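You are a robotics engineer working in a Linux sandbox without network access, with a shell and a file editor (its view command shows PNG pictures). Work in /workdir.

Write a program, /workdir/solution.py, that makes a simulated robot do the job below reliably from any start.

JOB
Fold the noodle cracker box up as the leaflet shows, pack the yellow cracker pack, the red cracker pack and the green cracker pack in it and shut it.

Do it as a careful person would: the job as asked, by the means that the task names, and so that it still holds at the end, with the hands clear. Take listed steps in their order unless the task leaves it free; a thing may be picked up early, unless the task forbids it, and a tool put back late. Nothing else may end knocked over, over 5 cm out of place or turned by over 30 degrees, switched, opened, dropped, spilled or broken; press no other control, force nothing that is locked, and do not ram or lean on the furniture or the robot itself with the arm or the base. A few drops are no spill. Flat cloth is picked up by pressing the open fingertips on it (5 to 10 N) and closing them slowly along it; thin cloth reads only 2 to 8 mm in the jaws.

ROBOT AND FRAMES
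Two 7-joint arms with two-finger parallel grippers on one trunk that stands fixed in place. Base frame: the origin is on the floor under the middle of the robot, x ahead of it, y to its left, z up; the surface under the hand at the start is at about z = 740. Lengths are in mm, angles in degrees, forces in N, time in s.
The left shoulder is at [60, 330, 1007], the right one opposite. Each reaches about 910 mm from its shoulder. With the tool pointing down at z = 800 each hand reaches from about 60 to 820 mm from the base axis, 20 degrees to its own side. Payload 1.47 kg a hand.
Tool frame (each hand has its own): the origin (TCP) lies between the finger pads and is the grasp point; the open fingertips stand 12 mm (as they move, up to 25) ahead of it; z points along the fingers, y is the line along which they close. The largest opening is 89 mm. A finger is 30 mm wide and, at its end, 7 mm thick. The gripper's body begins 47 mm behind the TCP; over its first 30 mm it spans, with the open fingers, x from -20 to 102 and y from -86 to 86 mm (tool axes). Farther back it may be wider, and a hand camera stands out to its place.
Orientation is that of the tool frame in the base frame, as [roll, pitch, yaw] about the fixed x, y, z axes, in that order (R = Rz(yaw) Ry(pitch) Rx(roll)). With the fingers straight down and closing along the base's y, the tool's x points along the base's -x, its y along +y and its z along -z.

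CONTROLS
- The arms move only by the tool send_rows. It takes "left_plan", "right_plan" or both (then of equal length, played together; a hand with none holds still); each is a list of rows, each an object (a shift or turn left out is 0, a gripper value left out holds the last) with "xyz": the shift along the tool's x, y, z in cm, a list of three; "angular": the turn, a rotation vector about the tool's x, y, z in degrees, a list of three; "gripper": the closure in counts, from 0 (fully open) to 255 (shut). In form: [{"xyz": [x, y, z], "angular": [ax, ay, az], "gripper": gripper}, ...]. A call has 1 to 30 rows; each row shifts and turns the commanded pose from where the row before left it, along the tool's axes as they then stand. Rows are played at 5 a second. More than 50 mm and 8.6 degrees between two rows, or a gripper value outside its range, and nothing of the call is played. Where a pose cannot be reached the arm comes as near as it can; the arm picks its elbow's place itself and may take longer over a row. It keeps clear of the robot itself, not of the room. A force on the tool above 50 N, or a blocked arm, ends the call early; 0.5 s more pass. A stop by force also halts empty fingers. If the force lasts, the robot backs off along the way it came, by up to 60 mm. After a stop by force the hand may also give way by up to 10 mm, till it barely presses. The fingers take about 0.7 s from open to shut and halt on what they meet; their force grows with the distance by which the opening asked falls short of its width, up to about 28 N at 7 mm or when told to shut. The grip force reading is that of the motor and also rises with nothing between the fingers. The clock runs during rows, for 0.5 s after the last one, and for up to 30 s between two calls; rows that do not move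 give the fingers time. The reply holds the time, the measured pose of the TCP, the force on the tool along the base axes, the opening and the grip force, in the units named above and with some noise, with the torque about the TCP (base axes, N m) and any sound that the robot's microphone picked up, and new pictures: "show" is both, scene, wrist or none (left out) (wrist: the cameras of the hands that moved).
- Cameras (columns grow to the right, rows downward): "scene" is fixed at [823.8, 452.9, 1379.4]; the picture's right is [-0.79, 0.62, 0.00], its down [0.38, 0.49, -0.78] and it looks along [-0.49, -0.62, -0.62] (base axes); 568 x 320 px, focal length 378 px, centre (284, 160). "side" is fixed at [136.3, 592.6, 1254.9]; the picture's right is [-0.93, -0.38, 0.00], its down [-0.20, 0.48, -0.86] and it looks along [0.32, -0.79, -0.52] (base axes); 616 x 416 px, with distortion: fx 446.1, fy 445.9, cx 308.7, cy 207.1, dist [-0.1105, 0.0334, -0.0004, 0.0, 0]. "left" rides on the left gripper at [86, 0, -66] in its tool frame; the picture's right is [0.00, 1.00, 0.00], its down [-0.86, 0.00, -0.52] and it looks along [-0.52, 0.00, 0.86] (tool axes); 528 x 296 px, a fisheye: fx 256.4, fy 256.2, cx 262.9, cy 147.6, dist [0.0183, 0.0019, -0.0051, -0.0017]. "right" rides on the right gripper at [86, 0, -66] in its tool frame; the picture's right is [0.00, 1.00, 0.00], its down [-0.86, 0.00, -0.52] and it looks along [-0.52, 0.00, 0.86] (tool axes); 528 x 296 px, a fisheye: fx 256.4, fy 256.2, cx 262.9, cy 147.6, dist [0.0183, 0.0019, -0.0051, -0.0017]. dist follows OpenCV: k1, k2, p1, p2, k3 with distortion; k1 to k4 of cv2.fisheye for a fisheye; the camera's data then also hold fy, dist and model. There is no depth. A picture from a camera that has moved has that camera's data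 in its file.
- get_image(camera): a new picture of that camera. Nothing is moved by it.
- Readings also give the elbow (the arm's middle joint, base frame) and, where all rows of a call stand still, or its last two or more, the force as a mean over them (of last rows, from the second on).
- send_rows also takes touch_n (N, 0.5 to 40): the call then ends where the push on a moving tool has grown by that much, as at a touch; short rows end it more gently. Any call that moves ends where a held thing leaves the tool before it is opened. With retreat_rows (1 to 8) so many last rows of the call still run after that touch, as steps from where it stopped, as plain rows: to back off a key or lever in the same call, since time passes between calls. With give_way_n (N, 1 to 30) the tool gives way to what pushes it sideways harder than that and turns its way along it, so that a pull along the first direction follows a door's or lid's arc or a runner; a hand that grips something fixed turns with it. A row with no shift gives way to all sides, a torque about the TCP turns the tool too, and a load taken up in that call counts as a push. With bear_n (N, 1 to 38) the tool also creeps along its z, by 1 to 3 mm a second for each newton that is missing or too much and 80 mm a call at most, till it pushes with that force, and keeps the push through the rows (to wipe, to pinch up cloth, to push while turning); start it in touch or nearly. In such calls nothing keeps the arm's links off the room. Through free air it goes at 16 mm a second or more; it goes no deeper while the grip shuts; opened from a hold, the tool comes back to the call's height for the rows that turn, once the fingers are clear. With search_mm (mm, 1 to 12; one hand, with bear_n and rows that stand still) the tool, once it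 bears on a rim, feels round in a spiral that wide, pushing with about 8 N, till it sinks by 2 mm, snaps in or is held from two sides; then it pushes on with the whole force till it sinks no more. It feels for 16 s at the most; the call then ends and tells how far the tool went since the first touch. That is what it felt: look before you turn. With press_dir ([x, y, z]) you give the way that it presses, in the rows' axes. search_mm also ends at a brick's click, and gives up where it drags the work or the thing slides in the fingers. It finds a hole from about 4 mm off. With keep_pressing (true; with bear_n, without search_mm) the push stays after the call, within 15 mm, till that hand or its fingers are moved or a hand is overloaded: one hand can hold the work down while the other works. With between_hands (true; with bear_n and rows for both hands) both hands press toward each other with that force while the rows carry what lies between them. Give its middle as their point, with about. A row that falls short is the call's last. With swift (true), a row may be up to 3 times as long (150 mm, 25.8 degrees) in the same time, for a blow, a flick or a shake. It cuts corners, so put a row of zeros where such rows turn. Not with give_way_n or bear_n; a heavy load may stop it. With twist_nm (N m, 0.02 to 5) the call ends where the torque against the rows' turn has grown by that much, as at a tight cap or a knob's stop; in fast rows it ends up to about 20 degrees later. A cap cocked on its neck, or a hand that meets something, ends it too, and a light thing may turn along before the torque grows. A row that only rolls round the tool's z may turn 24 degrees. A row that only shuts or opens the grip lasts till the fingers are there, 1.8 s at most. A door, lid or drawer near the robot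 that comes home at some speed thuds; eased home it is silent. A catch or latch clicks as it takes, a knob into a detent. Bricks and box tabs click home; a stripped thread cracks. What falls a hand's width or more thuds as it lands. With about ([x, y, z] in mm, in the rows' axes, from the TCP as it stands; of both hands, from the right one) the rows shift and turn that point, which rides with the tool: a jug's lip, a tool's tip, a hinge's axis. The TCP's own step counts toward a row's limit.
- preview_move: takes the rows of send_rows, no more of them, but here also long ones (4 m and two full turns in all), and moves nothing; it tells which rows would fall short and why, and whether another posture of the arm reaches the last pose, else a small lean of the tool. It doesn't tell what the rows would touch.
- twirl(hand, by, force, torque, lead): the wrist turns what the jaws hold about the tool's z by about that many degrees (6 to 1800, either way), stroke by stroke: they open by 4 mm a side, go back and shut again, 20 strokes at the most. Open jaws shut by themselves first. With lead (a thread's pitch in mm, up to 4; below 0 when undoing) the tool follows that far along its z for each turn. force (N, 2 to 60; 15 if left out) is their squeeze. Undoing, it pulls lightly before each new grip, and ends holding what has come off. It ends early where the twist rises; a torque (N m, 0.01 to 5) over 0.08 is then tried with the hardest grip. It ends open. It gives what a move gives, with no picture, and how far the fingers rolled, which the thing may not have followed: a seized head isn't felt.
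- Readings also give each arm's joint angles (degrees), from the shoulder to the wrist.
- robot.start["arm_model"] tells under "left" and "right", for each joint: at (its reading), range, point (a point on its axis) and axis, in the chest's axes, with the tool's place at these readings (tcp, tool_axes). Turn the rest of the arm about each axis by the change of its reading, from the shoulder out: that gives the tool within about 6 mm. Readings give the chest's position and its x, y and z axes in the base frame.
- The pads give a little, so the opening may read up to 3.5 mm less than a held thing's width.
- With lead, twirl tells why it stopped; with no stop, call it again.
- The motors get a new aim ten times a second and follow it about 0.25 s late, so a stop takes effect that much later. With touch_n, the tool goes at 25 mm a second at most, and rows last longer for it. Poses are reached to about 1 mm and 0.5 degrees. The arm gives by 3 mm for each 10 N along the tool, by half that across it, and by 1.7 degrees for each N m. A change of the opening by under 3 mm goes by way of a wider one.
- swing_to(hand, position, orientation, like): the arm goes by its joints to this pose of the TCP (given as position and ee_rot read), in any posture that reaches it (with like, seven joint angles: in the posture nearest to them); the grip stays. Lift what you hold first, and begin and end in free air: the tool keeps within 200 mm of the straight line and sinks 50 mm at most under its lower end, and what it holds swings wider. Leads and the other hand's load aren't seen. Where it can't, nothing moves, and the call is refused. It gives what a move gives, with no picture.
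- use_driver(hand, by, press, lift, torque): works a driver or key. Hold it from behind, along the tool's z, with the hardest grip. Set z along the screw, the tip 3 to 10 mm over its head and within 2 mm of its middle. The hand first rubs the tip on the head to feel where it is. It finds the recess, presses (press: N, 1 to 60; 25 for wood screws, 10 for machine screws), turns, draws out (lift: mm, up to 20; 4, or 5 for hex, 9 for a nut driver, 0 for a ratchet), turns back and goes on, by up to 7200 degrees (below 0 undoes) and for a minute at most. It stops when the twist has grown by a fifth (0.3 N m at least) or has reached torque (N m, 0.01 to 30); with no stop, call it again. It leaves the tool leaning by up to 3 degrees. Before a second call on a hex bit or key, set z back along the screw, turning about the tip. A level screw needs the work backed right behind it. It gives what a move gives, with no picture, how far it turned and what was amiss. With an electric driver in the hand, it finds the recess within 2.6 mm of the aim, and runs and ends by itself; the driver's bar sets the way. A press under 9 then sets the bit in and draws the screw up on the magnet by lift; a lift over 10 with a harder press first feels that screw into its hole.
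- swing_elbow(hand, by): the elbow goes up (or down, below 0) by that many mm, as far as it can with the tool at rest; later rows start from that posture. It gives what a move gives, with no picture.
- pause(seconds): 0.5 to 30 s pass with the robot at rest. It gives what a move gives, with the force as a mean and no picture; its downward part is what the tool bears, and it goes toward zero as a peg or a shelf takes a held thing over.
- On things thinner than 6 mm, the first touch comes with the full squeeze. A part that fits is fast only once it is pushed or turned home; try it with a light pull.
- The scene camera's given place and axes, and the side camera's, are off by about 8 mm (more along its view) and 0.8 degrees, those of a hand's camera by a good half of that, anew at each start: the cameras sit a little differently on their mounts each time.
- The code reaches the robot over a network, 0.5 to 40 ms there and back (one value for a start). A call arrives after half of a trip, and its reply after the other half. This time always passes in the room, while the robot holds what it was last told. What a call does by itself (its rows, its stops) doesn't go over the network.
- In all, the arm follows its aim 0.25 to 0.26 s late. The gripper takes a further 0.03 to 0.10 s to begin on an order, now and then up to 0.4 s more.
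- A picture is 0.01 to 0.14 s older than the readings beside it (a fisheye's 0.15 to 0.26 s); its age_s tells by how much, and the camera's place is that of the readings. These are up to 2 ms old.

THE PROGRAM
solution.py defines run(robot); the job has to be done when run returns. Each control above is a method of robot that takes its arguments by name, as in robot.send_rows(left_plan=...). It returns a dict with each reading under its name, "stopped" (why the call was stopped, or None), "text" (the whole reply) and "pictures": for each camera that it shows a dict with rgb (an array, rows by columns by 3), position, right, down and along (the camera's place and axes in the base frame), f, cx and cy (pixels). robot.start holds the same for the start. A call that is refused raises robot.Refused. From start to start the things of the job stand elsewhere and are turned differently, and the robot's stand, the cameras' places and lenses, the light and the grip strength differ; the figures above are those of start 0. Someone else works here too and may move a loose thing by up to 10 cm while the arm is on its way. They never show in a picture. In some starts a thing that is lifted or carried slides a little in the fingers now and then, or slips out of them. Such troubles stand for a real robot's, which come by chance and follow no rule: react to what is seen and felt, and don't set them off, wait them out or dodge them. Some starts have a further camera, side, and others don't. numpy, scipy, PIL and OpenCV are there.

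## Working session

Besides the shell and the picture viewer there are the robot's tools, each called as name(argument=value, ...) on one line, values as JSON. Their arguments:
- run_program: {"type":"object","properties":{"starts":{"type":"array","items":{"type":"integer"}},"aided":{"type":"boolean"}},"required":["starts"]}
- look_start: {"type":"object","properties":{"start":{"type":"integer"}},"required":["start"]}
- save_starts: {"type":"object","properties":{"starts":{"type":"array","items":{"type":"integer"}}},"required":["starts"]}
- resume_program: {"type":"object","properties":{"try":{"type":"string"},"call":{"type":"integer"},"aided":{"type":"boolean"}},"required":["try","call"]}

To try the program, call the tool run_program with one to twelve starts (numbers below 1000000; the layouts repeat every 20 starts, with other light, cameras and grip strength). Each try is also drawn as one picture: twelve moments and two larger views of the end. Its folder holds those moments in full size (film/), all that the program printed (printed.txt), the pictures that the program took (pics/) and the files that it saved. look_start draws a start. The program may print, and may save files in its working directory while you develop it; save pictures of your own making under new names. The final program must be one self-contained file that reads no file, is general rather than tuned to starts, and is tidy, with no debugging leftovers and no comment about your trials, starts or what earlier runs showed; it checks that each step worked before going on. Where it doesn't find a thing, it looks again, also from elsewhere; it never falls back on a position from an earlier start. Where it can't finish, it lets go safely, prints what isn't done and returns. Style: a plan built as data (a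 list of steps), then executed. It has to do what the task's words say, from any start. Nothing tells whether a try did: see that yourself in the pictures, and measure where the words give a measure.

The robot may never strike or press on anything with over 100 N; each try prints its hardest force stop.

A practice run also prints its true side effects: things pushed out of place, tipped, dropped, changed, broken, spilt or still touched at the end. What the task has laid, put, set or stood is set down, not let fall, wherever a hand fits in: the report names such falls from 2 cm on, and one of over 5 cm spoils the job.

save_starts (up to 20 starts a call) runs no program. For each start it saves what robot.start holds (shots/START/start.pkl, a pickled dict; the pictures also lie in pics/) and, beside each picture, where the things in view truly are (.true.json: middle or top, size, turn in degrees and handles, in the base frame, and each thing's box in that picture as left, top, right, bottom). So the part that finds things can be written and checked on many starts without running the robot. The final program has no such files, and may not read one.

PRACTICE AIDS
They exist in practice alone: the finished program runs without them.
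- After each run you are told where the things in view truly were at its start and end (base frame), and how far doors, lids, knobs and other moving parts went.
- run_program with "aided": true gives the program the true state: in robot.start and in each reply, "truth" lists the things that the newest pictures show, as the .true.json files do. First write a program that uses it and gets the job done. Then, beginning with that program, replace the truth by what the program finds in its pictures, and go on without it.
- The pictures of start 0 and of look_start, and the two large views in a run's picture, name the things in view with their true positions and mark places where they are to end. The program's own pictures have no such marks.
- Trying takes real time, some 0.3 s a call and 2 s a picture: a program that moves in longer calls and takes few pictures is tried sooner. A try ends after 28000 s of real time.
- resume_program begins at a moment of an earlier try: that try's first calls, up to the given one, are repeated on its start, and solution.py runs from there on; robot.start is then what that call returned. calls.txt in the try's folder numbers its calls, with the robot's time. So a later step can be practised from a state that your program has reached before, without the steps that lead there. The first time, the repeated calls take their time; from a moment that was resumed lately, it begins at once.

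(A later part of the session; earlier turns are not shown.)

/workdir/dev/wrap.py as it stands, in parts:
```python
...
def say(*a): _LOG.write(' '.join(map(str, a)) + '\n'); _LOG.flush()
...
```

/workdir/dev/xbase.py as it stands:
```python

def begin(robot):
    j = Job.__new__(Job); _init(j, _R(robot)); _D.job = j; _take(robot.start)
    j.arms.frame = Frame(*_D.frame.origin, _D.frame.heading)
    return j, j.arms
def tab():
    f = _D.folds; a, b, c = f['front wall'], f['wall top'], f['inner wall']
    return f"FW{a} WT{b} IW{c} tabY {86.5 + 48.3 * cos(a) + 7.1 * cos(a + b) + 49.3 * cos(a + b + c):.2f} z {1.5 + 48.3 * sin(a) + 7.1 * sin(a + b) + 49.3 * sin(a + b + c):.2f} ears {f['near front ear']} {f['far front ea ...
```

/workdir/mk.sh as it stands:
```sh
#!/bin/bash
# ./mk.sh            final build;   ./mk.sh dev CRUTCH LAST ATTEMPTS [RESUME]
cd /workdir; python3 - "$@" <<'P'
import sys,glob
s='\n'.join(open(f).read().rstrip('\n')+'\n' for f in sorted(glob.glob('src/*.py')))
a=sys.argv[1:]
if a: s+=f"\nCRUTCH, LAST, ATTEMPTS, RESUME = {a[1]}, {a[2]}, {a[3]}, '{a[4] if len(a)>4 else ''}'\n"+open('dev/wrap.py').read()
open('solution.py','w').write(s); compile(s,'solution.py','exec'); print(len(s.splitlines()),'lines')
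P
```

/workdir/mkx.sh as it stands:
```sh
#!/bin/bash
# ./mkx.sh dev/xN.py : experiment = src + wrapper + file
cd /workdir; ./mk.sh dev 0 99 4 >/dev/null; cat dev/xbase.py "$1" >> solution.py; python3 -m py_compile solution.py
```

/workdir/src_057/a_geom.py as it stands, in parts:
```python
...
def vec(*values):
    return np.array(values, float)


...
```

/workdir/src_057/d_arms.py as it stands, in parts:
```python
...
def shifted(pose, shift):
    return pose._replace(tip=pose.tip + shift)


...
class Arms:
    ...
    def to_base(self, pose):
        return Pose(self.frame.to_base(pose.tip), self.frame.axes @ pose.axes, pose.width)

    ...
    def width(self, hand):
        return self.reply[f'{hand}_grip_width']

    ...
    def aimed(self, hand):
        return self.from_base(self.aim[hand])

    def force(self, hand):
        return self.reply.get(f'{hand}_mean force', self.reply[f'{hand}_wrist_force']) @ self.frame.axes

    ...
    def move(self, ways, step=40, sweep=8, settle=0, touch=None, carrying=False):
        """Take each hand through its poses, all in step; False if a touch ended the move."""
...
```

resume_program(try="057_start54", call=290, aided=true)

```text
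start 54: the program ran to its end; ended at 399 s after 18 calls; force stops 0; side effects: gift box roll is still touched; gift box inner is still touched; picture: runs/058_start54/film.png
truly, at the start (base frame, mm): noodle cracker box middle [487.0, -130.0, 741.0], turned 171.0 degrees; yellow cracker pack middle [330.0, 119.0, 750.0], turned -5.0 degrees; noodle cracker box inside top [486.0, -132.0, 743.0], turned 171.0 degrees; red cracker pack middle [374.0, 245.0, 750.0], turned 128.0 degrees; green cracker pack middle [598.0, 181.0, 750.0], turned -95.0 degrees; bamboo slat middle [405.0, 342.0, 756.0], turned 0.0 degrees; bamboo slat middle [405.0, 396.0, 756.0], turned 0.0 degrees; dowel cap middle [550.0, 380.0, 749.0], turned 90.0 degrees; bamboo slat middle [405.0, 450.0, 756.0], turned 0.0 degrees; noodle cracker box right side middle [362.0, -112.0, 741.0], turned to 0.0 degrees (shut 90.0, open 0.0); dowel cap middle [550.0, 435.0, 749.0], turned 90.0 degrees; noodle cracker box back wall middle [470.0, -240.0, 741.0], turned to -0.0 degrees (shut 90.0, open 0.0); dowel cap middle [605.0, 380.0, 749.0], turned 90.0 degrees; noodle cracker box right back ear middle [346.0, -221.0, 741.0], turned to 0.0 degrees (shut 90.0, open 0.0); bamboo slat middle [405.0, 504.0, 756.0], turned 0.0 degrees; dowel cap middle [605.0, 435.0, 749.0], turned 90.0 degrees
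truly, at the end (base frame, mm): noodle cracker box middle [398.0, -139.0, 742.0], turned -171.0 degrees; yellow cracker pack middle [330.0, 119.0, 750.0], turned -5.0 degrees; noodle cracker box inside top [398.0, -140.0, 743.0], turned -171.0 degrees; red cracker pack middle [374.0, 245.0, 750.0], turned 128.0 degrees; green cracker pack middle [598.0, 181.0, 750.0], turned -95.0 degrees; noodle cracker box left front ear middle [456.0, -45.0, 765.0], turned to 89.6 degrees (shut 90.0, open 0.0); noodle cracker box inner wall middle [386.0, -60.0, 768.0], turned to 109.0 degrees (shut 90.0, open 0.0); noodle cracker box front wall middle [385.0, -53.0, 766.0], turned to 89.9 degrees (shut 90.0, open 0.0); noodle cracker box wall top middle [385.0, -56.0, 791.0], turned to 69.5 degrees (shut 90.0, open 0.0); noodle cracker box right front ear middle [315.0, -67.0, 765.0], turned to 89.6 degrees (shut 90.0, open 0.0); noodle cracker box left side middle [498.0, -123.0, 766.0], turned to 91.8 degrees (shut 90.0, open 0.0); noodle cracker box right side middle [299.0, -154.0, 766.0], turned to 91.8 degrees (shut 90.0, open 0.0); noodle cracker box back wall middle [415.0, -248.0, 742.0], turned to -0.5 degrees (shut 90.0, open 0.0); noodle cracker box right back ear middle [299.0, -260.0, 767.0], turned to -35.7 degrees (shut 90.0, open 0.0); noodle cracker box left back ear middle [530.0, -224.0, 767.0], turned to -36.4 degrees (shut 90.0, open 0.0); noodle cracker box lid middle [431.0, -352.0, 742.0], turned to 0.2 degrees (shut 90.0, open 0.0)
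truly, parts that move: noodle cracker box right side turns from 90 (shut) to 0 (open) degrees: 0 at the start, 0 to 157.6 on the way, 91.8 at the end; noodle cracker box back wall turns from 90 (shut) to 0 (open) degrees: -0 at the start, -0.7 to 1.3 on the way, -0.5 at the end; noodle cracker box right back ear turns from 90 (shut) to 0 (open) degrees: 0 at the start, -68 to 0.2 on the way, -35.7 at the end; noodle cracker box front wall turns from 90 (shut) to 0 (open) degrees: -0 at the start, -0.1 to 90.7 on the way, 89.9 at the end; noodle cracker box right front ear turns from 90 (shut) to 0 (open) degrees: -0 at the start, -68 to 166.1 on the way, 89.6 at the end; noodle cracker box left side turns from 90 (shut) to 0 (open) degrees: 0 at the start, -0.1 to 158.3 on the way, 91.8 at the end; noodle cracker box wall top turns from 90 (shut) to 0 (open) degrees: -0 at the start, -0.5 to 69.8 on the way, 69.5 at the end; noodle cracker box lid turns from 90 (shut) to 0 (open) degrees: 0 at the start, -0.3 to 0.2 on the way, 0.2 at the end
```

```bash
cd /workdir; grep -E '^   X|^!!' runs/058_start54/log.txt; grep -v '^   X' runs/058_start54/log.txt | cut -c1-120 | sed -n '3p;6p;12p;18p'
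```

```text
   X FW90.5 WT59.3 IW120.1 tabY 79.86 z 4.07 ears 90.0 90.0
   X 7.5 27 1 w9.7 g5.5 FW90.6 WT58.5 IW120.4 tabY 79.47 z 4.15 ears 90.0 90.0 
   X 7.5 27 6 w9.7 g4.4 FW90.5 WT59.2 IW120.0 tabY 79.69 z 4.08 ears 90.0 90.0 
   X 7.5 27 8 w9.1 g4.8 FW90.5 WT59.9 IW119.5 tabY 79.82 z 4.01 ears 90.0 90.0 
   X 7.5 27 15 w9.1 g4.6 FW90.5 WT60.5 IW119.0 tabY 79.87 z 3.94 ears 90.0 90.0 
   X 7.5 27 19 w9.1 g5.2 FW90.4 WT64.9 IW114.9 tabY 79.88 z 3.47 ears 89.9 89.9 
   X 11 27 23 w11.4 g0.8 FW89.9 WT69.3 IW109.6 tabY 78.91 z 3.03 ears 89.6 89.6 
   X 15 27 24 w14.7 g0.7 FW89.8 WT69.6 IW107.9 tabY 77.70 z 3.05 ears 89.6 89.6 
   X 11 27 25 w11.2 g1.3 FW89.8 WT69.7 IW107.8 tabY 77.70 z 3.04 ears 89.6 89.6 
   X 7.5 27 25 w11.1 g9.9 FW89.8 WT69.5 IW108.9 tabY 78.48 z 3.03 ears 89.6 89.6 
   X 0 27 26 w9.2 g23.3 FW90.0 WT69.7 IW110.4 tabY 79.93 z 2.96 ears 89.6 89.6 
   X 7.5 27 26 w9.2 g4.9 FW90.0 WT69.7 IW110.3 tabY 79.84 z 2.96 ears 89.6 89.6 
   X 13 27 31 w12.7 g0.2 FW89.9 WT69.4 IW109.1 tabY 78.57 z 3.03 ears 89.6 89.6 
   X 7.5 32 29 w9.3 g12.2 FW90.0 WT69.8 IW110.3 tabY 79.92 z 2.95 ears 89.6 89.6 
   X 13 32 33 w13.0 g0.1 FW89.9 WT69.5 IW109.0 tabY 78.56 z 3.02 ears 89.6 89.6 
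   X 9 32 31 w10.7 g4.0 FW89.9 WT69.5 IW109.0 tabY 78.56 z 3.02 ears 89.6 89.6 
   X 13 36 29 w13.4 g0.1 FW89.9 WT69.5 IW109.0 tabY 78.56 z 3.02 ears 89.6 89.6 
   X 9 36 32 w10.8 g5.1 FW89.9 WT69.5 IW109.0 tabY 78.56 z 3.02 ears 89.6 89.6 
   X 13 40 37 w12.5 g0.0 FW89.9 WT69.5 IW109.0 tabY 78.56 z 3.02 ears 89.6 89.6 
  3  382 run:1871         L[39.6 83.5  7.1] F[0.1 0.5 6.5] w9 R[-65.6  84.8  53.4] F[-0.1  0.2  8.3] w0 box[0. 0.]0 NS=9
  6  386 run:1871         L[38.9 84.   3.9] F[ 0.5 -0.7  0.5] w11 R[-65.7  85.   52.2] F[-1.1 -0.8 23.1] w0 box[0. 0.]0 
 12  392 run:1871         L[38.7 84.6  3.1] F[-0.7 -0.3  0. ] w13 R[-65.6  85.4  52.1] F[-3.7 -1.2 30.8] w0 box[1.1 0.9]
 18  399 run:1871         L[39.1 85.5  3.5] F[-0.4  0.3  0.5] w12 R[-65.1  85.8  52.2] F[-1.8 -1.9 36.8] w0 box[1.1 0.9]
```

```bash
cd /workdir; cat > dev/x1.py <<'E'
def run(robot):
    j, arms = begin(robot)
    arms.aim['left'] = arms.aim['left']._replace(width=0); arms.asked['left'] = 0
    guide, thumb = arms.aimed('left'), arms.aimed('right'); thumb = thumb._replace(width=0); arms.aim['right'] = arms.to_base(thumb)
    depth = 0
    def press(width, force, out=0):
        nonlocal depth
        depth += np.clip((force - np.linalg.norm(arms.force('right'))) / 5, -1.5, 3)
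        arms.move({'left': [shifted(guide, Y * out - Z * min(0.8 * depth, 8))._replace(width=width)],
                   'right': [shifted(thumb, vec(-0.2, -0.3, -1) * depth)]}, step=2 - 1.6 * bool(out), settle=1)
        say('   X', width, force, out, f"{np.linalg.norm(arms.force('right')):.0f} w{arms.width('left')} g{arms.reply['left_grip_force']} {arms.force('left')}", tab(), arms.reply.get('heard') or '')
    say('   X', tab())
    for w, f, o in [(7.5, 28, 0)] * 7 + [(14, 28, 0)] + [(14, 28, o) for o in (1.5, 3, 4.5, 6, 7.5, 9, 10.5)]:
        press(w, f, o)
E
./mkx.sh dev/x1.py
```

```text
(no output)
```

resume_program(try="057_start54", call=290, aided=true)

```text
start 54: the program crashed; ended at 379 s after 0 calls; force stops 0; side effects: gift box front is still touched; gift box inner is still touched; picture: runs/059_start54/film.png
truly, at the start (base frame, mm): noodle cracker box middle [487.0, -130.0, 741.0], turned 171.0 degrees; yellow cracker pack middle [330.0, 119.0, 750.0], turned -5.0 degrees; noodle cracker box inside top [486.0, -132.0, 743.0], turned 171.0 degrees; red cracker pack middle [374.0, 245.0, 750.0], turned 128.0 degrees; green cracker pack middle [598.0, 181.0, 750.0], turned -95.0 degrees; bamboo slat middle [405.0, 342.0, 756.0], turned 0.0 degrees; bamboo slat middle [405.0, 396.0, 756.0], turned 0.0 degrees; dowel cap middle [550.0, 380.0, 749.0], turned 90.0 degrees; bamboo slat middle [405.0, 450.0, 756.0], turned 0.0 degrees; noodle cracker box right side middle [362.0, -112.0, 741.0], turned to 0.0 degrees (shut 90.0, open 0.0); dowel cap middle [550.0, 435.0, 749.0], turned 90.0 degrees; noodle cracker box back wall middle [470.0, -240.0, 741.0], turned to -0.0 degrees (shut 90.0, open 0.0); dowel cap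 middle [605.0, 380.0, 749.0], turned 90.0 degrees; noodle cracker box right back ear middle [346.0, -221.0, 741.0], turned to 0.0 degrees (shut 90.0, open 0.0); bamboo slat middle [405.0, 504.0, 756.0], turned 0.0 degrees; dowel cap middle [605.0, 435.0, 749.0], turned 90.0 degrees
truly, at the end (base frame, mm): noodle cracker box middle [397.0, -140.0, 741.0], turned -172.0 degrees; yellow cracker pack middle [330.0, 119.0, 750.0], turned -5.0 degrees; noodle cracker box inside top [398.0, -142.0, 743.0], turned -172.0 degrees; red cracker pack middle [374.0, 245.0, 750.0], turned 128.0 degrees; green cracker pack middle [598.0, 181.0, 750.0], turned -95.0 degrees; noodle cracker box wall top middle [386.0, -58.0, 791.0], turned to 59.3 degrees (shut 90.0, open 0.0); noodle cracker box inner wall middle [386.0, -60.0, 769.0], turned to 120.1 degrees (shut 90.0, open 0.0); noodle cracker box front wall middle [385.0, -54.0, 766.0], turned to 90.5 degrees (shut 90.0, open 0.0); noodle cracker box left side middle [497.0, -125.0, 766.0], turned to 91.9 degrees (shut 90.0, open 0.0); noodle cracker box right side middle [298.0, -154.0, 766.0], turned to 91.9 degrees (shut 90.0, open 0.0); noodle cracker box back wall middle [413.0, -249.0, 742.0], turned to 0.0 degrees (shut 90.0, open 0.0); noodle cracker box left back ear middle [528.0, -227.0, 766.0], turned to -36.5 degrees (shut 90.0, open 0.0); noodle cracker box right back ear middle [297.0, -261.0, 766.0], turned to -35.7 degrees (shut 90.0, open 0.0); noodle cracker box lid middle [429.0, -354.0, 742.0], turned to -0.0 degrees (shut 90.0, open 0.0); noodle cracker box left lid wing middle [543.0, -340.0, 742.0], turned to 0.0 degrees (shut 90.0, open 0.0); noodle cracker box right lid wing middle [315.0, -374.0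, 742.0], turned to 0.0 degrees (shut 90.0, open 0.0)
truly, parts that move: noodle cracker box right side turns from 90 (shut) to 0 (open) degrees: 0 at the start, 0 to 91.9 on the way, 91.9 at the end; noodle cracker box back wall turns from 90 (shut) to 0 (open) degrees: -0 at the start, -0 to -0 on the way, 0 at the end; noodle cracker box right back ear turns from 90 (shut) to 0 (open) degrees: 0 at the start, -35.7 to 0 on the way, -35.7 at the end; noodle cracker box wall top turns from 90 (shut) to 0 (open) degrees: 59.3 at the start, 59.3 to 59.3 on the way, 59.3 at the end; noodle cracker box inner wall turns from 90 (shut) to 0 (open) degrees: 120.1 at the start, 120.1 to 120.1 on the way, 120.1 at the end; noodle cracker box front wall turns from 90 (shut) to 0 (open) degrees: 90.5 at the start, 90.5 to 90.5 on the way, 90.5 at the end; noodle cracker box left side turns from 90 (shut) to 0 (open) degrees: 91.9 at the start, 91.9 to 91.9 on the way, 91.9 at the end; noodle cracker box left back ear turns from 90 (shut) to 0 (open) degrees: -36.5 at the start, -36.5 to -36.5 on the way, -36.5 at the end
Traceback (most recent call last):
  File "solution.py", line 1869, in run
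    say('   X', tab())
                ~~~^^
  File "solution.py", line 1857, in tab
    return f"FW{a} WT{b} IW{c} tabY {86.5 + 48.3 * cos(a) + 7.1 * cos(a + b) + 49.3 * cos(a + b + c):.2f} z {1.5 + 48.3 * sin(a) + 7.1 * sin(a + b) + 49.3 * sin(a + b + c):.2f} ears {f['near front ear']} {f['far front ear']}"
                                                                                                                                                                                       ~^^^^^^^^^^^^^^^^^^
KeyError: 'near front ear'
```

```bash
cd /workdir; grep -E '^   X|^!!' runs/059_start54/log.txt
```

```text
(no output)
```

```bash
cd /workdir; sed -i "s/ ears {f\['near front ear'\]} {f\['far front ear'\]}//" dev/xbase.py; ./mkx.sh dev/x1.py
```

```text
(no output)
```

resume_program(try="057_start54", call=290, aided=true)

```text
start 54: the program ran to its end; ended at 399 s after 15 calls; force stops 0; side effects: gift box front is still touched; gift box roll is still touched; gift box inner is still touched; picture: runs/060_start54/film.png
truly, at the start (base frame, mm): noodle cracker box middle [487.0, -130.0, 741.0], turned 171.0 degrees; yellow cracker pack middle [330.0, 119.0, 750.0], turned -5.0 degrees; noodle cracker box inside top [486.0, -132.0, 743.0], turned 171.0 degrees; red cracker pack middle [374.0, 245.0, 750.0], turned 128.0 degrees; green cracker pack middle [598.0, 181.0, 750.0], turned -95.0 degrees; bamboo slat middle [405.0, 342.0, 756.0], turned 0.0 degrees; bamboo slat middle [405.0, 396.0, 756.0], turned 0.0 degrees; dowel cap middle [550.0, 380.0, 749.0], turned 90.0 degrees; bamboo slat middle [405.0, 450.0, 756.0], turned 0.0 degrees; noodle cracker box right side middle [362.0, -112.0, 741.0], turned to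 0.0 degrees (shut 90.0, open 0.0); dowel cap middle [550.0, 435.0, 749.0], turned 90.0 degrees; noodle cracker box back wall middle [470.0, -240.0, 741.0], turned to -0.0 degrees (shut 90.0, open 0.0); dowel cap middle [605.0, 380.0, 749.0], turned 90.0 degrees; noodle cracker box right back ear middle [346.0, -221.0, 741.0], turned to 0.0 degrees (shut 90.0, open 0.0); bamboo slat middle [405.0, 504.0, 756.0], turned 0.0 degrees; dowel cap middle [605.0, 435.0, 749.0], turned 90.0 degrees
truly, at the end (base frame, mm): noodle cracker box middle [402.0, -131.0, 741.0], turned -167.0 degrees; yellow cracker pack middle [330.0, 119.0, 750.0], turned -5.0 degrees; noodle cracker box inside top [403.0, -133.0, 743.0], turned -167.0 degrees; red cracker pack middle [374.0, 245.0, 750.0], turned 128.0 degrees; green cracker pack middle [598.0, 181.0, 750.0], turned -95.0 degrees; noodle cracker box inner wall middle [385.0, -54.0, 768.0], turned to 106.1 degrees (shut 90.0, open 0.0); noodle cracker box front wall middle [383.0, -46.0, 766.0], turned to 89.7 degrees (shut 90.0, open 0.0); noodle cracker box wall top middle [384.0, -50.0, 791.0], turned to 69.9 degrees (shut 90.0, open 0.0); noodle cracker box left side middle [500.0, -109.0, 766.0], turned to 91.8 degrees (shut 90.0, open 0.0); noodle cracker box right side middle [304.0, -153.0, 766.0], turned to 91.7 degrees (shut 90.0, open 0.0); noodle cracker box back wall middle [426.0, -239.0, 742.0], turned to -0.0 degrees (shut 90.0, open 0.0); noodle cracker box left back ear middle [539.0, -208.0, 766.0], turned to -36.4 degrees (shut 90.0, open 0.0); noodle cracker box right back ear middle [311.0, -259.0, 766.0], turned to -35.7 degrees (shut 90.0, open 0.0); noodle cracker box lid middle [449.0, -342.0, 742.0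], turned to -0.0 degrees (shut 90.0, open 0.0); noodle cracker box left lid wing middle [563.0, -320.0, 742.0], turned to 0.0 degrees (shut 90.0, open 0.0); noodle cracker box right lid wing middle [337.0, -370.0, 741.0], turned to 0.0 degrees (shut 90.0, open 0.0)
truly, parts that move: noodle cracker box right side turns from 90 (shut) to 0 (open) degrees: 0 at the start, 0 to 91.9 on the way, 91.7 at the end; noodle cracker box back wall turns from 90 (shut) to 0 (open) degrees: -0 at the start, -0.5 to -0 on the way, -0 at the end; noodle cracker box right back ear turns from 90 (shut) to 0 (open) degrees: 0 at the start, -35.7 to 0 on the way, -35.7 at the end; noodle cracker box wall top turns from 90 (shut) to 0 (open) degrees: 59.3 at the start, 58.4 to 70.1 on the way, 69.9 at the end; noodle cracker box inner wall turns from 90 (shut) to 0 (open) degrees: 120.1 at the start, 105.4 to 120.3 on the way, 106.1 at the end; noodle cracker box front wall turns from 90 (shut) to 0 (open) degrees: 90.5 at the start, 89.5 to 90.5 on the way, 89.7 at the end; noodle cracker box left side turns from 90 (shut) to 0 (open) degrees: 91.9 at the start, 91.8 to 91.9 on the way, 91.8 at the end; noodle cracker box left back ear turns from 90 (shut) to 0 (open) degrees: -36.5 at the start, -36.5 to -36.4 on the way, -36.4 at the end
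```

```bash
cd /workdir; d=$(ls -d runs/*_start54 | tail -1); grep -E '^   X|^!!' $d/log.txt
```

```text
   X FW90.5 WT59.3 IW120.1 tabY 79.86 z 4.07
   X 7.5 28 0 1 w9.7 g5.8 [1.  0.7 7.6] FW90.5 WT58.4 IW120.3 tabY 79.31 z 4.17 
   X 7.5 28 0 5 w9.7 g5.8 [0.1 2.7 7.4] FW90.5 WT59.1 IW120.0 tabY 79.61 z 4.09 
   X 7.5 28 0 9 w9.3 g4.8 [0.6 0.4 5. ] FW90.5 WT59.9 IW119.5 tabY 79.82 z 4.01 
   X 7.5 28 0 16 w9.3 g5.0 [-0.5  0.8  5.4] FW90.5 WT60.4 IW119.0 tabY 79.79 z 3.95 
   X 7.5 28 0 19 w9.3 g5.1 [-0.7 -0.4  5.4] FW90.4 WT64.4 IW115.4 tabY 79.91 z 3.52 
   X 7.5 28 0 20 w9.3 g4.7 [1.1 1.2 3.4] FW90.1 WT67.4 IW112.5 tabY 79.86 z 3.22 
   X 7.5 28 0 26 w9.3 g4.6 [-0.8  0.   4.6] FW90.1 WT68.2 IW111.8 tabY 79.90 z 3.13 
   X 14 28 0 27 w14.4 g1.4 [ 1.2 -2.4  1.4] FW89.8 WT69.5 IW105.7 tabY 75.73 z 3.20 
   X 14 28 1.5 27 w14.8 g2.2 [ 1.8 -3.6 -0.3] FW89.5 WT70.0 IW105.4 tabY 75.89 z 3.18 
   X 14 28 3 29 w14.8 g2.2 [ 2.  -4.2  1.1] FW89.5 WT70.1 IW105.4 tabY 75.97 z 3.16 
   X 14 28 4.5 30 w14.8 g1.8 [ 1.6 -4.7  0. ] FW89.6 WT70.1 IW105.5 tabY 76.05 z 3.13 
   X 14 28 6 25 w14.8 g2.2 [ 2.1 -5.   1.3] FW89.6 WT70.1 IW105.6 tabY 76.14 z 3.13 
   X 14 28 7.5 24 w14.8 g2.3 [ 2.1 -4.   0. ] FW89.7 WT69.8 IW105.9 tabY 76.15 z 3.14 
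   X 14 28 9 30 w14.8 g2.1 [ 2.6 -5.6 -0.8] FW89.6 WT70.0 IW105.8 tabY 76.23 z 3.13 
   X 14 28 10.5 24 w14.8 g2.4 [ 1.4 -5.4 -0.5] FW89.7 WT69.9 IW106.1 tabY 76.40 z 3.11 
```

```bash
cd /workdir; cat > dev/x1.py <<'E'
def run(robot):
    j, arms = begin(robot)
    arms.aim['left'] = arms.aim['left']._replace(width=0); arms.asked['left'] = 0
    guide, thumb = arms.aimed('left'), arms.aimed('right'); thumb = thumb._replace(width=0); arms.aim['right'] = arms.to_base(thumb)
    depth = 0; low = 0
    def press(width, force):
        nonlocal depth, low
        depth += np.clip((force - np.linalg.norm(arms.force('right'))) / 5, -5, 3); low = max(low, depth)
        arms.move({'left': [shifted(guide, -Z * min(0.8 * low, 8))._replace(width=width)],
                   'right': [shifted(thumb, vec(-0.2, -0.3, -1) * depth)]}, step=2, settle=1)
        say('   X', width, force, f"{np.linalg.norm(arms.force('right')):.0f} w{arms.width('left')} g{arms.reply['left_grip_force']} {arms.force('left')}", tab(), arms.reply.get('heard') or '')
    say('   X', tab())
    for _ in range(4): press(7.5, 18)
    for w in (10.3, 9.6, 8.9, 8.2, 7.5):
        press(7.5 if w == 10.3 else last, 12); press(14, 12); press(w, 12); last = w
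        for _ in range(4):
            press(w, 36)
        if 'click' in arms.heard: break
E
./mkx.sh dev/x1.py
```

```text
(no output)
```

resume_program(try="057_start54", call=290, aided=true)

```text
start 54: the program ran to its end; ended at 421 s after 39 calls; force stops 0; side effects: gift box front is still touched; gift box roll is still touched; gift box inner is still touched; picture: runs/061_start54/film.png
truly, at the start (base frame, mm): noodle cracker box middle [487.0, -130.0, 741.0], turned 171.0 degrees; yellow cracker pack middle [330.0, 119.0, 750.0], turned -5.0 degrees; noodle cracker box inside top [486.0, -132.0, 743.0], turned 171.0 degrees; red cracker pack middle [374.0, 245.0, 750.0], turned 128.0 degrees; green cracker pack middle [598.0, 181.0, 750.0], turned -95.0 degrees; bamboo slat middle [405.0, 342.0, 756.0], turned 0.0 degrees; bamboo slat middle [405.0, 396.0, 756.0], turned 0.0 degrees; dowel cap middle [550.0, 380.0, 749.0], turned 90.0 degrees; bamboo slat middle [405.0, 450.0, 756.0], turned 0.0 degrees; noodle cracker box right side middle [362.0, -112.0, 741.0], turned to 0.0 degrees (shut 90.0, open 0.0); dowel cap middle [550.0, 435.0, 749.0], turned 90.0 degrees; noodle cracker box back wall middle [470.0, -240.0, 741.0], turned to -0.0 degrees (shut 90.0, open 0.0); dowel cap middle [605.0, 380.0, 749.0], turned 90.0 degrees; noodle cracker box right back ear middle [346.0, -221.0, 741.0], turned to 0.0 degrees (shut 90.0, open 0.0); bamboo slat middle [405.0, 504.0, 756.0], turned 0.0 degrees; dowel cap middle [605.0, 435.0, 749.0], turned 90.0 degrees
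truly, at the end (base frame, mm): noodle cracker box middle [398.0, -139.0, 741.0], turned -171.0 degrees; yellow cracker pack middle [330.0, 119.0, 750.0], turned -5.0 degrees; noodle cracker box inside top [398.0, -140.0, 743.0], turned -171.0 degrees; red cracker pack middle [374.0, 245.0, 750.0], turned 128.0 degrees; green cracker pack middle [598.0, 181.0, 750.0], turned -95.0 degrees; noodle cracker box inner wall middle [386.0, -59.0, 768.0], turned to 110.1 degrees (shut 90.0, open 0.0); noodle cracker box front wall middle [385.0, -53.0, 766.0], turned to 90.0 degrees (shut 90.0, open 0.0); noodle cracker box wall top middle [385.0, -56.0, 791.0], turned to 69.9 degrees (shut 90.0, open 0.0); noodle cracker box left side middle [498.0, -123.0, 766.0], turned to 91.8 degrees (shut 90.0, open 0.0); noodle cracker box right side middle [298.0, -154.0, 766.0], turned to 91.8 degrees (shut 90.0, open 0.0); noodle cracker box back wall middle [415.0, -248.0, 742.0], turned to -0.0 degrees (shut 90.0, open 0.0); noodle cracker box right back ear middle [299.0, -260.0, 766.0], turned to -35.7 degrees (shut 90.0, open 0.0); noodle cracker box left back ear middle [529.0, -225.0, 766.0], turned to -36.4 degrees (shut 90.0, open 0.0); noodle cracker box lid middle [431.0, -353.0, 742.0], turned to -0.0 degrees (shut 90.0, open 0.0); noodle cracker box left lid wing middle [546.0, -338.0, 742.0], turned to 0.0 degrees (shut 90.0, open 0.0); noodle cracker box right lid wing middle [317.0, -373.0, 741.0], turned to 0.0 degrees (shut 90.0, open 0.0)
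truly, parts that move: noodle cracker box right side turns from 90 (shut) to 0 (open) degrees: 0 at the start, 0 to 91.9 on the way, 91.8 at the end; noodle cracker box back wall turns from 90 (shut) to 0 (open) degrees: -0 at the start, -0.6 to -0 on the way, -0 at the end; noodle cracker box right back ear turns from 90 (shut) to 0 (open) degrees: 0 at the start, -35.7 to 0 on the way, -35.7 at the end; noodle cracker box wall top turns from 90 (shut) to 0 (open) degrees: 59.3 at the start, 58.5 to 70.6 on the way, 69.9 at the end; noodle cracker box inner wall turns from 90 (shut) to 0 (open) degrees: 120.1 at the start, 108.5 to 120.4 on the way, 110.1 at the end; noodle cracker box front wall turns from 90 (shut) to 0 (open) degrees: 90.5 at the start, 89.8 to 90.6 on the way, 90 at the end; noodle cracker box left side turns from 90 (shut) to 0 (open) degrees: 91.9 at the start, 91.8 to 91.9 on the way, 91.8 at the end; noodle cracker box left back ear turns from 90 (shut) to 0 (open) degrees: -36.5 at the start, -36.5 to -36.4 on the way, -36.4 at the end
```

```bash
cd /workdir; d=$(ls -d runs/*_start54 | tail -1); grep -E '^   X|^!!' $d/log.txt
```

```text
   X FW90.5 WT59.3 IW120.1 tabY 79.86 z 4.07
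   X 7.5 18 1 w9.7 g5.5 [ 1.6 -0.7  7.2] FW90.6 WT58.5 IW120.4 tabY 79.47 z 4.15 
   X 7.5 18 6 w9.7 g4.4 [0.9 1.6 5.8] FW90.5 WT59.2 IW120.0 tabY 79.69 z 4.08 
   X 7.5 18 8 w9.1 g4.8 [0.1 0.5 6.5] FW90.5 WT60.0 IW119.5 tabY 79.90 z 3.99 
   X 7.5 18 11 w9.1 g4.6 [-0.2  0.5  5.9] FW90.5 WT60.3 IW119.2 tabY 79.88 z 3.96 
   X 7.5 12 11 w9.1 g5.1 [-0.7 -0.1  6.3] FW90.5 WT60.4 IW119.0 tabY 79.79 z 3.95 
   X 14 12 12 w13.9 g0.9 [ 1.2 -0.2 -0.1] FW90.3 WT63.1 IW114.4 tabY 78.01 z 3.71 
   X 10.3 12 12 w10.5 g0.7 [ 0.8 -0.3 -0.9] FW90.4 WT63.4 IW116.3 tabY 79.88 z 3.63 
   X 10.3 36 17 w10.5 g0.6 [ 0.4 -1.7 -0.3] FW90.3 WT63.4 IW116.0 tabY 79.62 z 3.65 
   X 10.3 36 23 w10.5 g0.8 [ 0.1 -0.7  0.3] FW90.1 WT68.1 IW111.5 tabY 79.57 z 3.14 
   X 10.3 36 31 w10.5 g0.6 [-0.4 -1.9 -1.1] FW90.0 WT69.4 IW110.0 tabY 79.34 z 3.00 
   X 10.3 36 33 w10.5 g0.9 [ 0.4 -2.  -0.2] FW89.9 WT70.1 IW109.2 tabY 79.22 z 2.93 
   X 10.3 12 24 w10.5 g0.9 [ 0.3 -2.  -0.7] FW89.9 WT70.3 IW108.9 tabY 79.13 z 2.91 
   X 14 12 21 w13.6 g0.8 [ 0.8 -1.1  0.3] FW89.8 WT70.1 IW108.5 tabY 78.62 z 2.96 
   X 9.6 12 15 w10.0 g1.5 [ 1.1 -1.7  2.5] FW89.9 WT70.1 IW109.3 tabY 79.31 z 2.93 
   X 9.6 36 17 w9.3 g1.4 [ 1.3 -3.3  3.4] FW89.9 WT70.1 IW109.7 tabY 79.65 z 2.93 
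   X 9.6 36 23 w9.3 g1.4 [ 0.2 -2.6  2.3] FW89.9 WT70.1 IW109.8 tabY 79.74 z 2.93 
   X 9.6 36 30 w9.3 g1.5 [ 1.6 -2.2  1.4] FW89.9 WT70.3 IW109.8 tabY 79.90 z 2.90 
   X 9.6 36 36 w9.3 g0.9 [ 1.9 -2.9  1.8] FW89.9 WT70.6 IW109.3 tabY 79.72 z 2.87 
   X 9.6 12 23 w9.3 g1.6 [ 0.9 -2.1  1.5] FW89.9 WT70.6 IW109.1 tabY 79.55 z 2.87 
   X 14 12 18 w13.4 g0.0 [-1.1  0.8  2.1] FW89.8 WT70.1 IW108.6 tabY 78.71 z 2.96 
   X 8.9 12 15 w9.6 g1.2 [ 0.3 -1.8  0. ] FW89.9 WT70.0 IW109.6 tabY 79.49 z 2.94 
   X 8.9 36 22 w9.6 g1.3 [ 1.4 -1.6  0.6] FW89.9 WT69.9 IW109.8 tabY 79.58 z 2.95 
   X 8.9 36 28 w9.6 g0.8 [ 1.  -2.1 -0.4] FW89.9 WT70.0 IW109.7 tabY 79.57 z 2.94 
   X 8.9 36 29 w9.6 g1.4 [ 1.1 -1.7  0.7] FW89.9 WT70.1 IW109.5 tabY 79.48 z 2.93 
   X 8.9 36 34 w9.6 g1.2 [ 0.9 -0.8 -0.1] FW89.9 WT70.5 IW109.1 tabY 79.47 z 2.88 
   X 8.9 12 26 w10.0 g1.4 [ 0.8 -1.9 -0.9] FW89.9 WT70.6 IW108.9 tabY 79.38 z 2.87 
   X 14 12 18 w13.4 g0.1 [-0.6  1.1  0.2] FW89.8 WT70.2 IW108.5 tabY 78.71 z 2.94 
   X 8.2 12 17 w9.4 g3.8 [ 0.6 -0.6  0. ] FW89.9 WT70.3 IW109.8 tabY 79.90 z 2.90 
   X 8.2 36 24 w9.4 g4.0 [ 1.1 -0.8 -0.1] FW89.9 WT70.2 IW109.9 tabY 79.91 z 2.92 
   X 8.2 36 30 w9.4 g3.7 [ 1.8 -1.   0.1] FW89.9 WT70.2 IW109.8 tabY 79.82 z 2.92 
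   X 8.2 36 32 w9.4 g3.7 [ 1.3 -0.3  0.3] FW89.9 WT70.2 IW109.8 tabY 79.82 z 2.92 
   X 8.2 36 34 w9.4 g3.8 [ 0.9 -0.3 -0.6] FW89.9 WT70.3 IW109.7 tabY 79.82 z 2.91 
   X 8.2 12 26 w9.4 g4.2 [ 0.3 -0.8 -0.6] FW89.9 WT70.4 IW109.7 tabY 79.90 z 2.89 
   X 14 12 20 w13.9 g0.0 [ 0.1 -0.5 -0.5] FW89.9 WT69.8 IW108.8 tabY 78.63 z 2.98 
   X 7.5 12 18 w9.2 g15.9 [ 0.5 -0.2 -0.4] FW90.0 WT69.9 IW110.2 tabY 79.92 z 2.94 
   X 7.5 36 23 w9.2 g15.6 [ 0.5 -0.5 -0.2] FW90.0 WT69.9 IW110.2 tabY 79.92 z 2.94 
   X 7.5 36 27 w9.2 g15.4 [ 1.3 -0.7 -0.7] FW90.0 WT69.9 IW110.2 tabY 79.92 z 2.94 
   X 7.5 36 28 w9.2 g16.1 [ 1.9  0.5 -0.8] FW90.0 WT69.9 IW110.2 tabY 79.92 z 2.94 
   X 7.5 36 33 w9.2 g16.2 [ 1.8  0.3 -0.8] FW90.0 WT69.9 IW110.1 tabY 79.83 z 2.94 
```

```bash
cd /workdir && ls && wc -l src/*.py && diff -rq src src_057 && cat mk.sh
```

```text
__pycache__
dev
l.sh
log.txt
mk.sh
mkx.sh
pics
r.sh
runs
s.sh
shots
solution.py
src
src_052
src_053
src_055
src_056
src_057
start0
   87 src/a_geom.py
  115 src/b_model.py
  355 src/c_vision.py
  257 src/d_arms.py
  126 src/e_hinge.py
  725 src/f_job.py
   59 src/g_plan.py
 1724 total
#!/bin/bash
# ./mk.sh            final build;   ./mk.sh dev CRUTCH LAST ATTEMPTS [RESUME]
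cd /workdir; python3 - "$@" <<'P'
import sys,glob
s='\n'.join(open(f).read().rstrip('\n')+'\n' for f in sorted(glob.glob('src/*.py')))
a=sys.argv[1:]
if a: s+=f"\nCRUTCH, LAST, ATTEMPTS, RESUME = {a[1]}, {a[2]}, {a[3]}, '{a[4] if len(a)>4 else ''}'\n"+open('dev/wrap.py').read()
open('solution.py','w').write(s); compile(s,'solution.py','exec'); print(len(s.splitlines()),'lines')
P
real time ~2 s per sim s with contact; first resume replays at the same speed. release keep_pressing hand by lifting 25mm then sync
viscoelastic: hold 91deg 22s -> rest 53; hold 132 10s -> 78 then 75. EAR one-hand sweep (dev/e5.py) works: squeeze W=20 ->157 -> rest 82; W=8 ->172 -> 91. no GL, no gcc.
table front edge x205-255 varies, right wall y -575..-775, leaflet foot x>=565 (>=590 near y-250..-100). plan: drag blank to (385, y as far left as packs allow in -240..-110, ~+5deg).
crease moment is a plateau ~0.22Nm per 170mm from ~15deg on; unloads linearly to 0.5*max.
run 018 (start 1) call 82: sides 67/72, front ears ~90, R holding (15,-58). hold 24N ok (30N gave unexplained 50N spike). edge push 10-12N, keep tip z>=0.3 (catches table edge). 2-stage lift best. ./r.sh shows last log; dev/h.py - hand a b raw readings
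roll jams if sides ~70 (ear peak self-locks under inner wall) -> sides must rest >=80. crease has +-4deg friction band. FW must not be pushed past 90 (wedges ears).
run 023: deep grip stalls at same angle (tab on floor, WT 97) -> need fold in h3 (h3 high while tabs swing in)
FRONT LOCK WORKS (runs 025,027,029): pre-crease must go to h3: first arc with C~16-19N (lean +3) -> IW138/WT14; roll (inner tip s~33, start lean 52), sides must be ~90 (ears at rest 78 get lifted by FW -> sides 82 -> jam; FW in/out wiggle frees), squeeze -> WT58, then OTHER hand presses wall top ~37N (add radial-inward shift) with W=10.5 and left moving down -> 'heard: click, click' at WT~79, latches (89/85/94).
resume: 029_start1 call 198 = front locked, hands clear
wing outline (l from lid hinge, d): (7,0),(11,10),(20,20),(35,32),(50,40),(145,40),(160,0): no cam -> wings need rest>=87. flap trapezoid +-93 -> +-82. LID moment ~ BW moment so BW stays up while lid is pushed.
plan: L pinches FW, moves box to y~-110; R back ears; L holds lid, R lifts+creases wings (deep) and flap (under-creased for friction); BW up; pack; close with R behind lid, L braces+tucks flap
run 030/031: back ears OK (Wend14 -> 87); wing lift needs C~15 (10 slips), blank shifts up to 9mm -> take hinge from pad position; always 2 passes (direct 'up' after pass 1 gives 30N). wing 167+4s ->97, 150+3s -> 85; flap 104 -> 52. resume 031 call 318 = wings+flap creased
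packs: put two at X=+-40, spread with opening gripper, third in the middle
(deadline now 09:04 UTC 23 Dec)
flap 172+4s -> rest 100; wing 159+3s -> 93. reverse bending >14deg loses set. 033 call 340 = wings 93/97 + flap 100, flat. Pushing the lid corner with virgin BW folds LID only (BW 16). -> raise BW by pinching the near wing.
wing pinch raise works (e21; BW rest 36). box shoots away if unbraced at phi=65 -> L must press on front wall's top corner all the way. 036 call 360 = BW creased, R behind lid, L pinching
```

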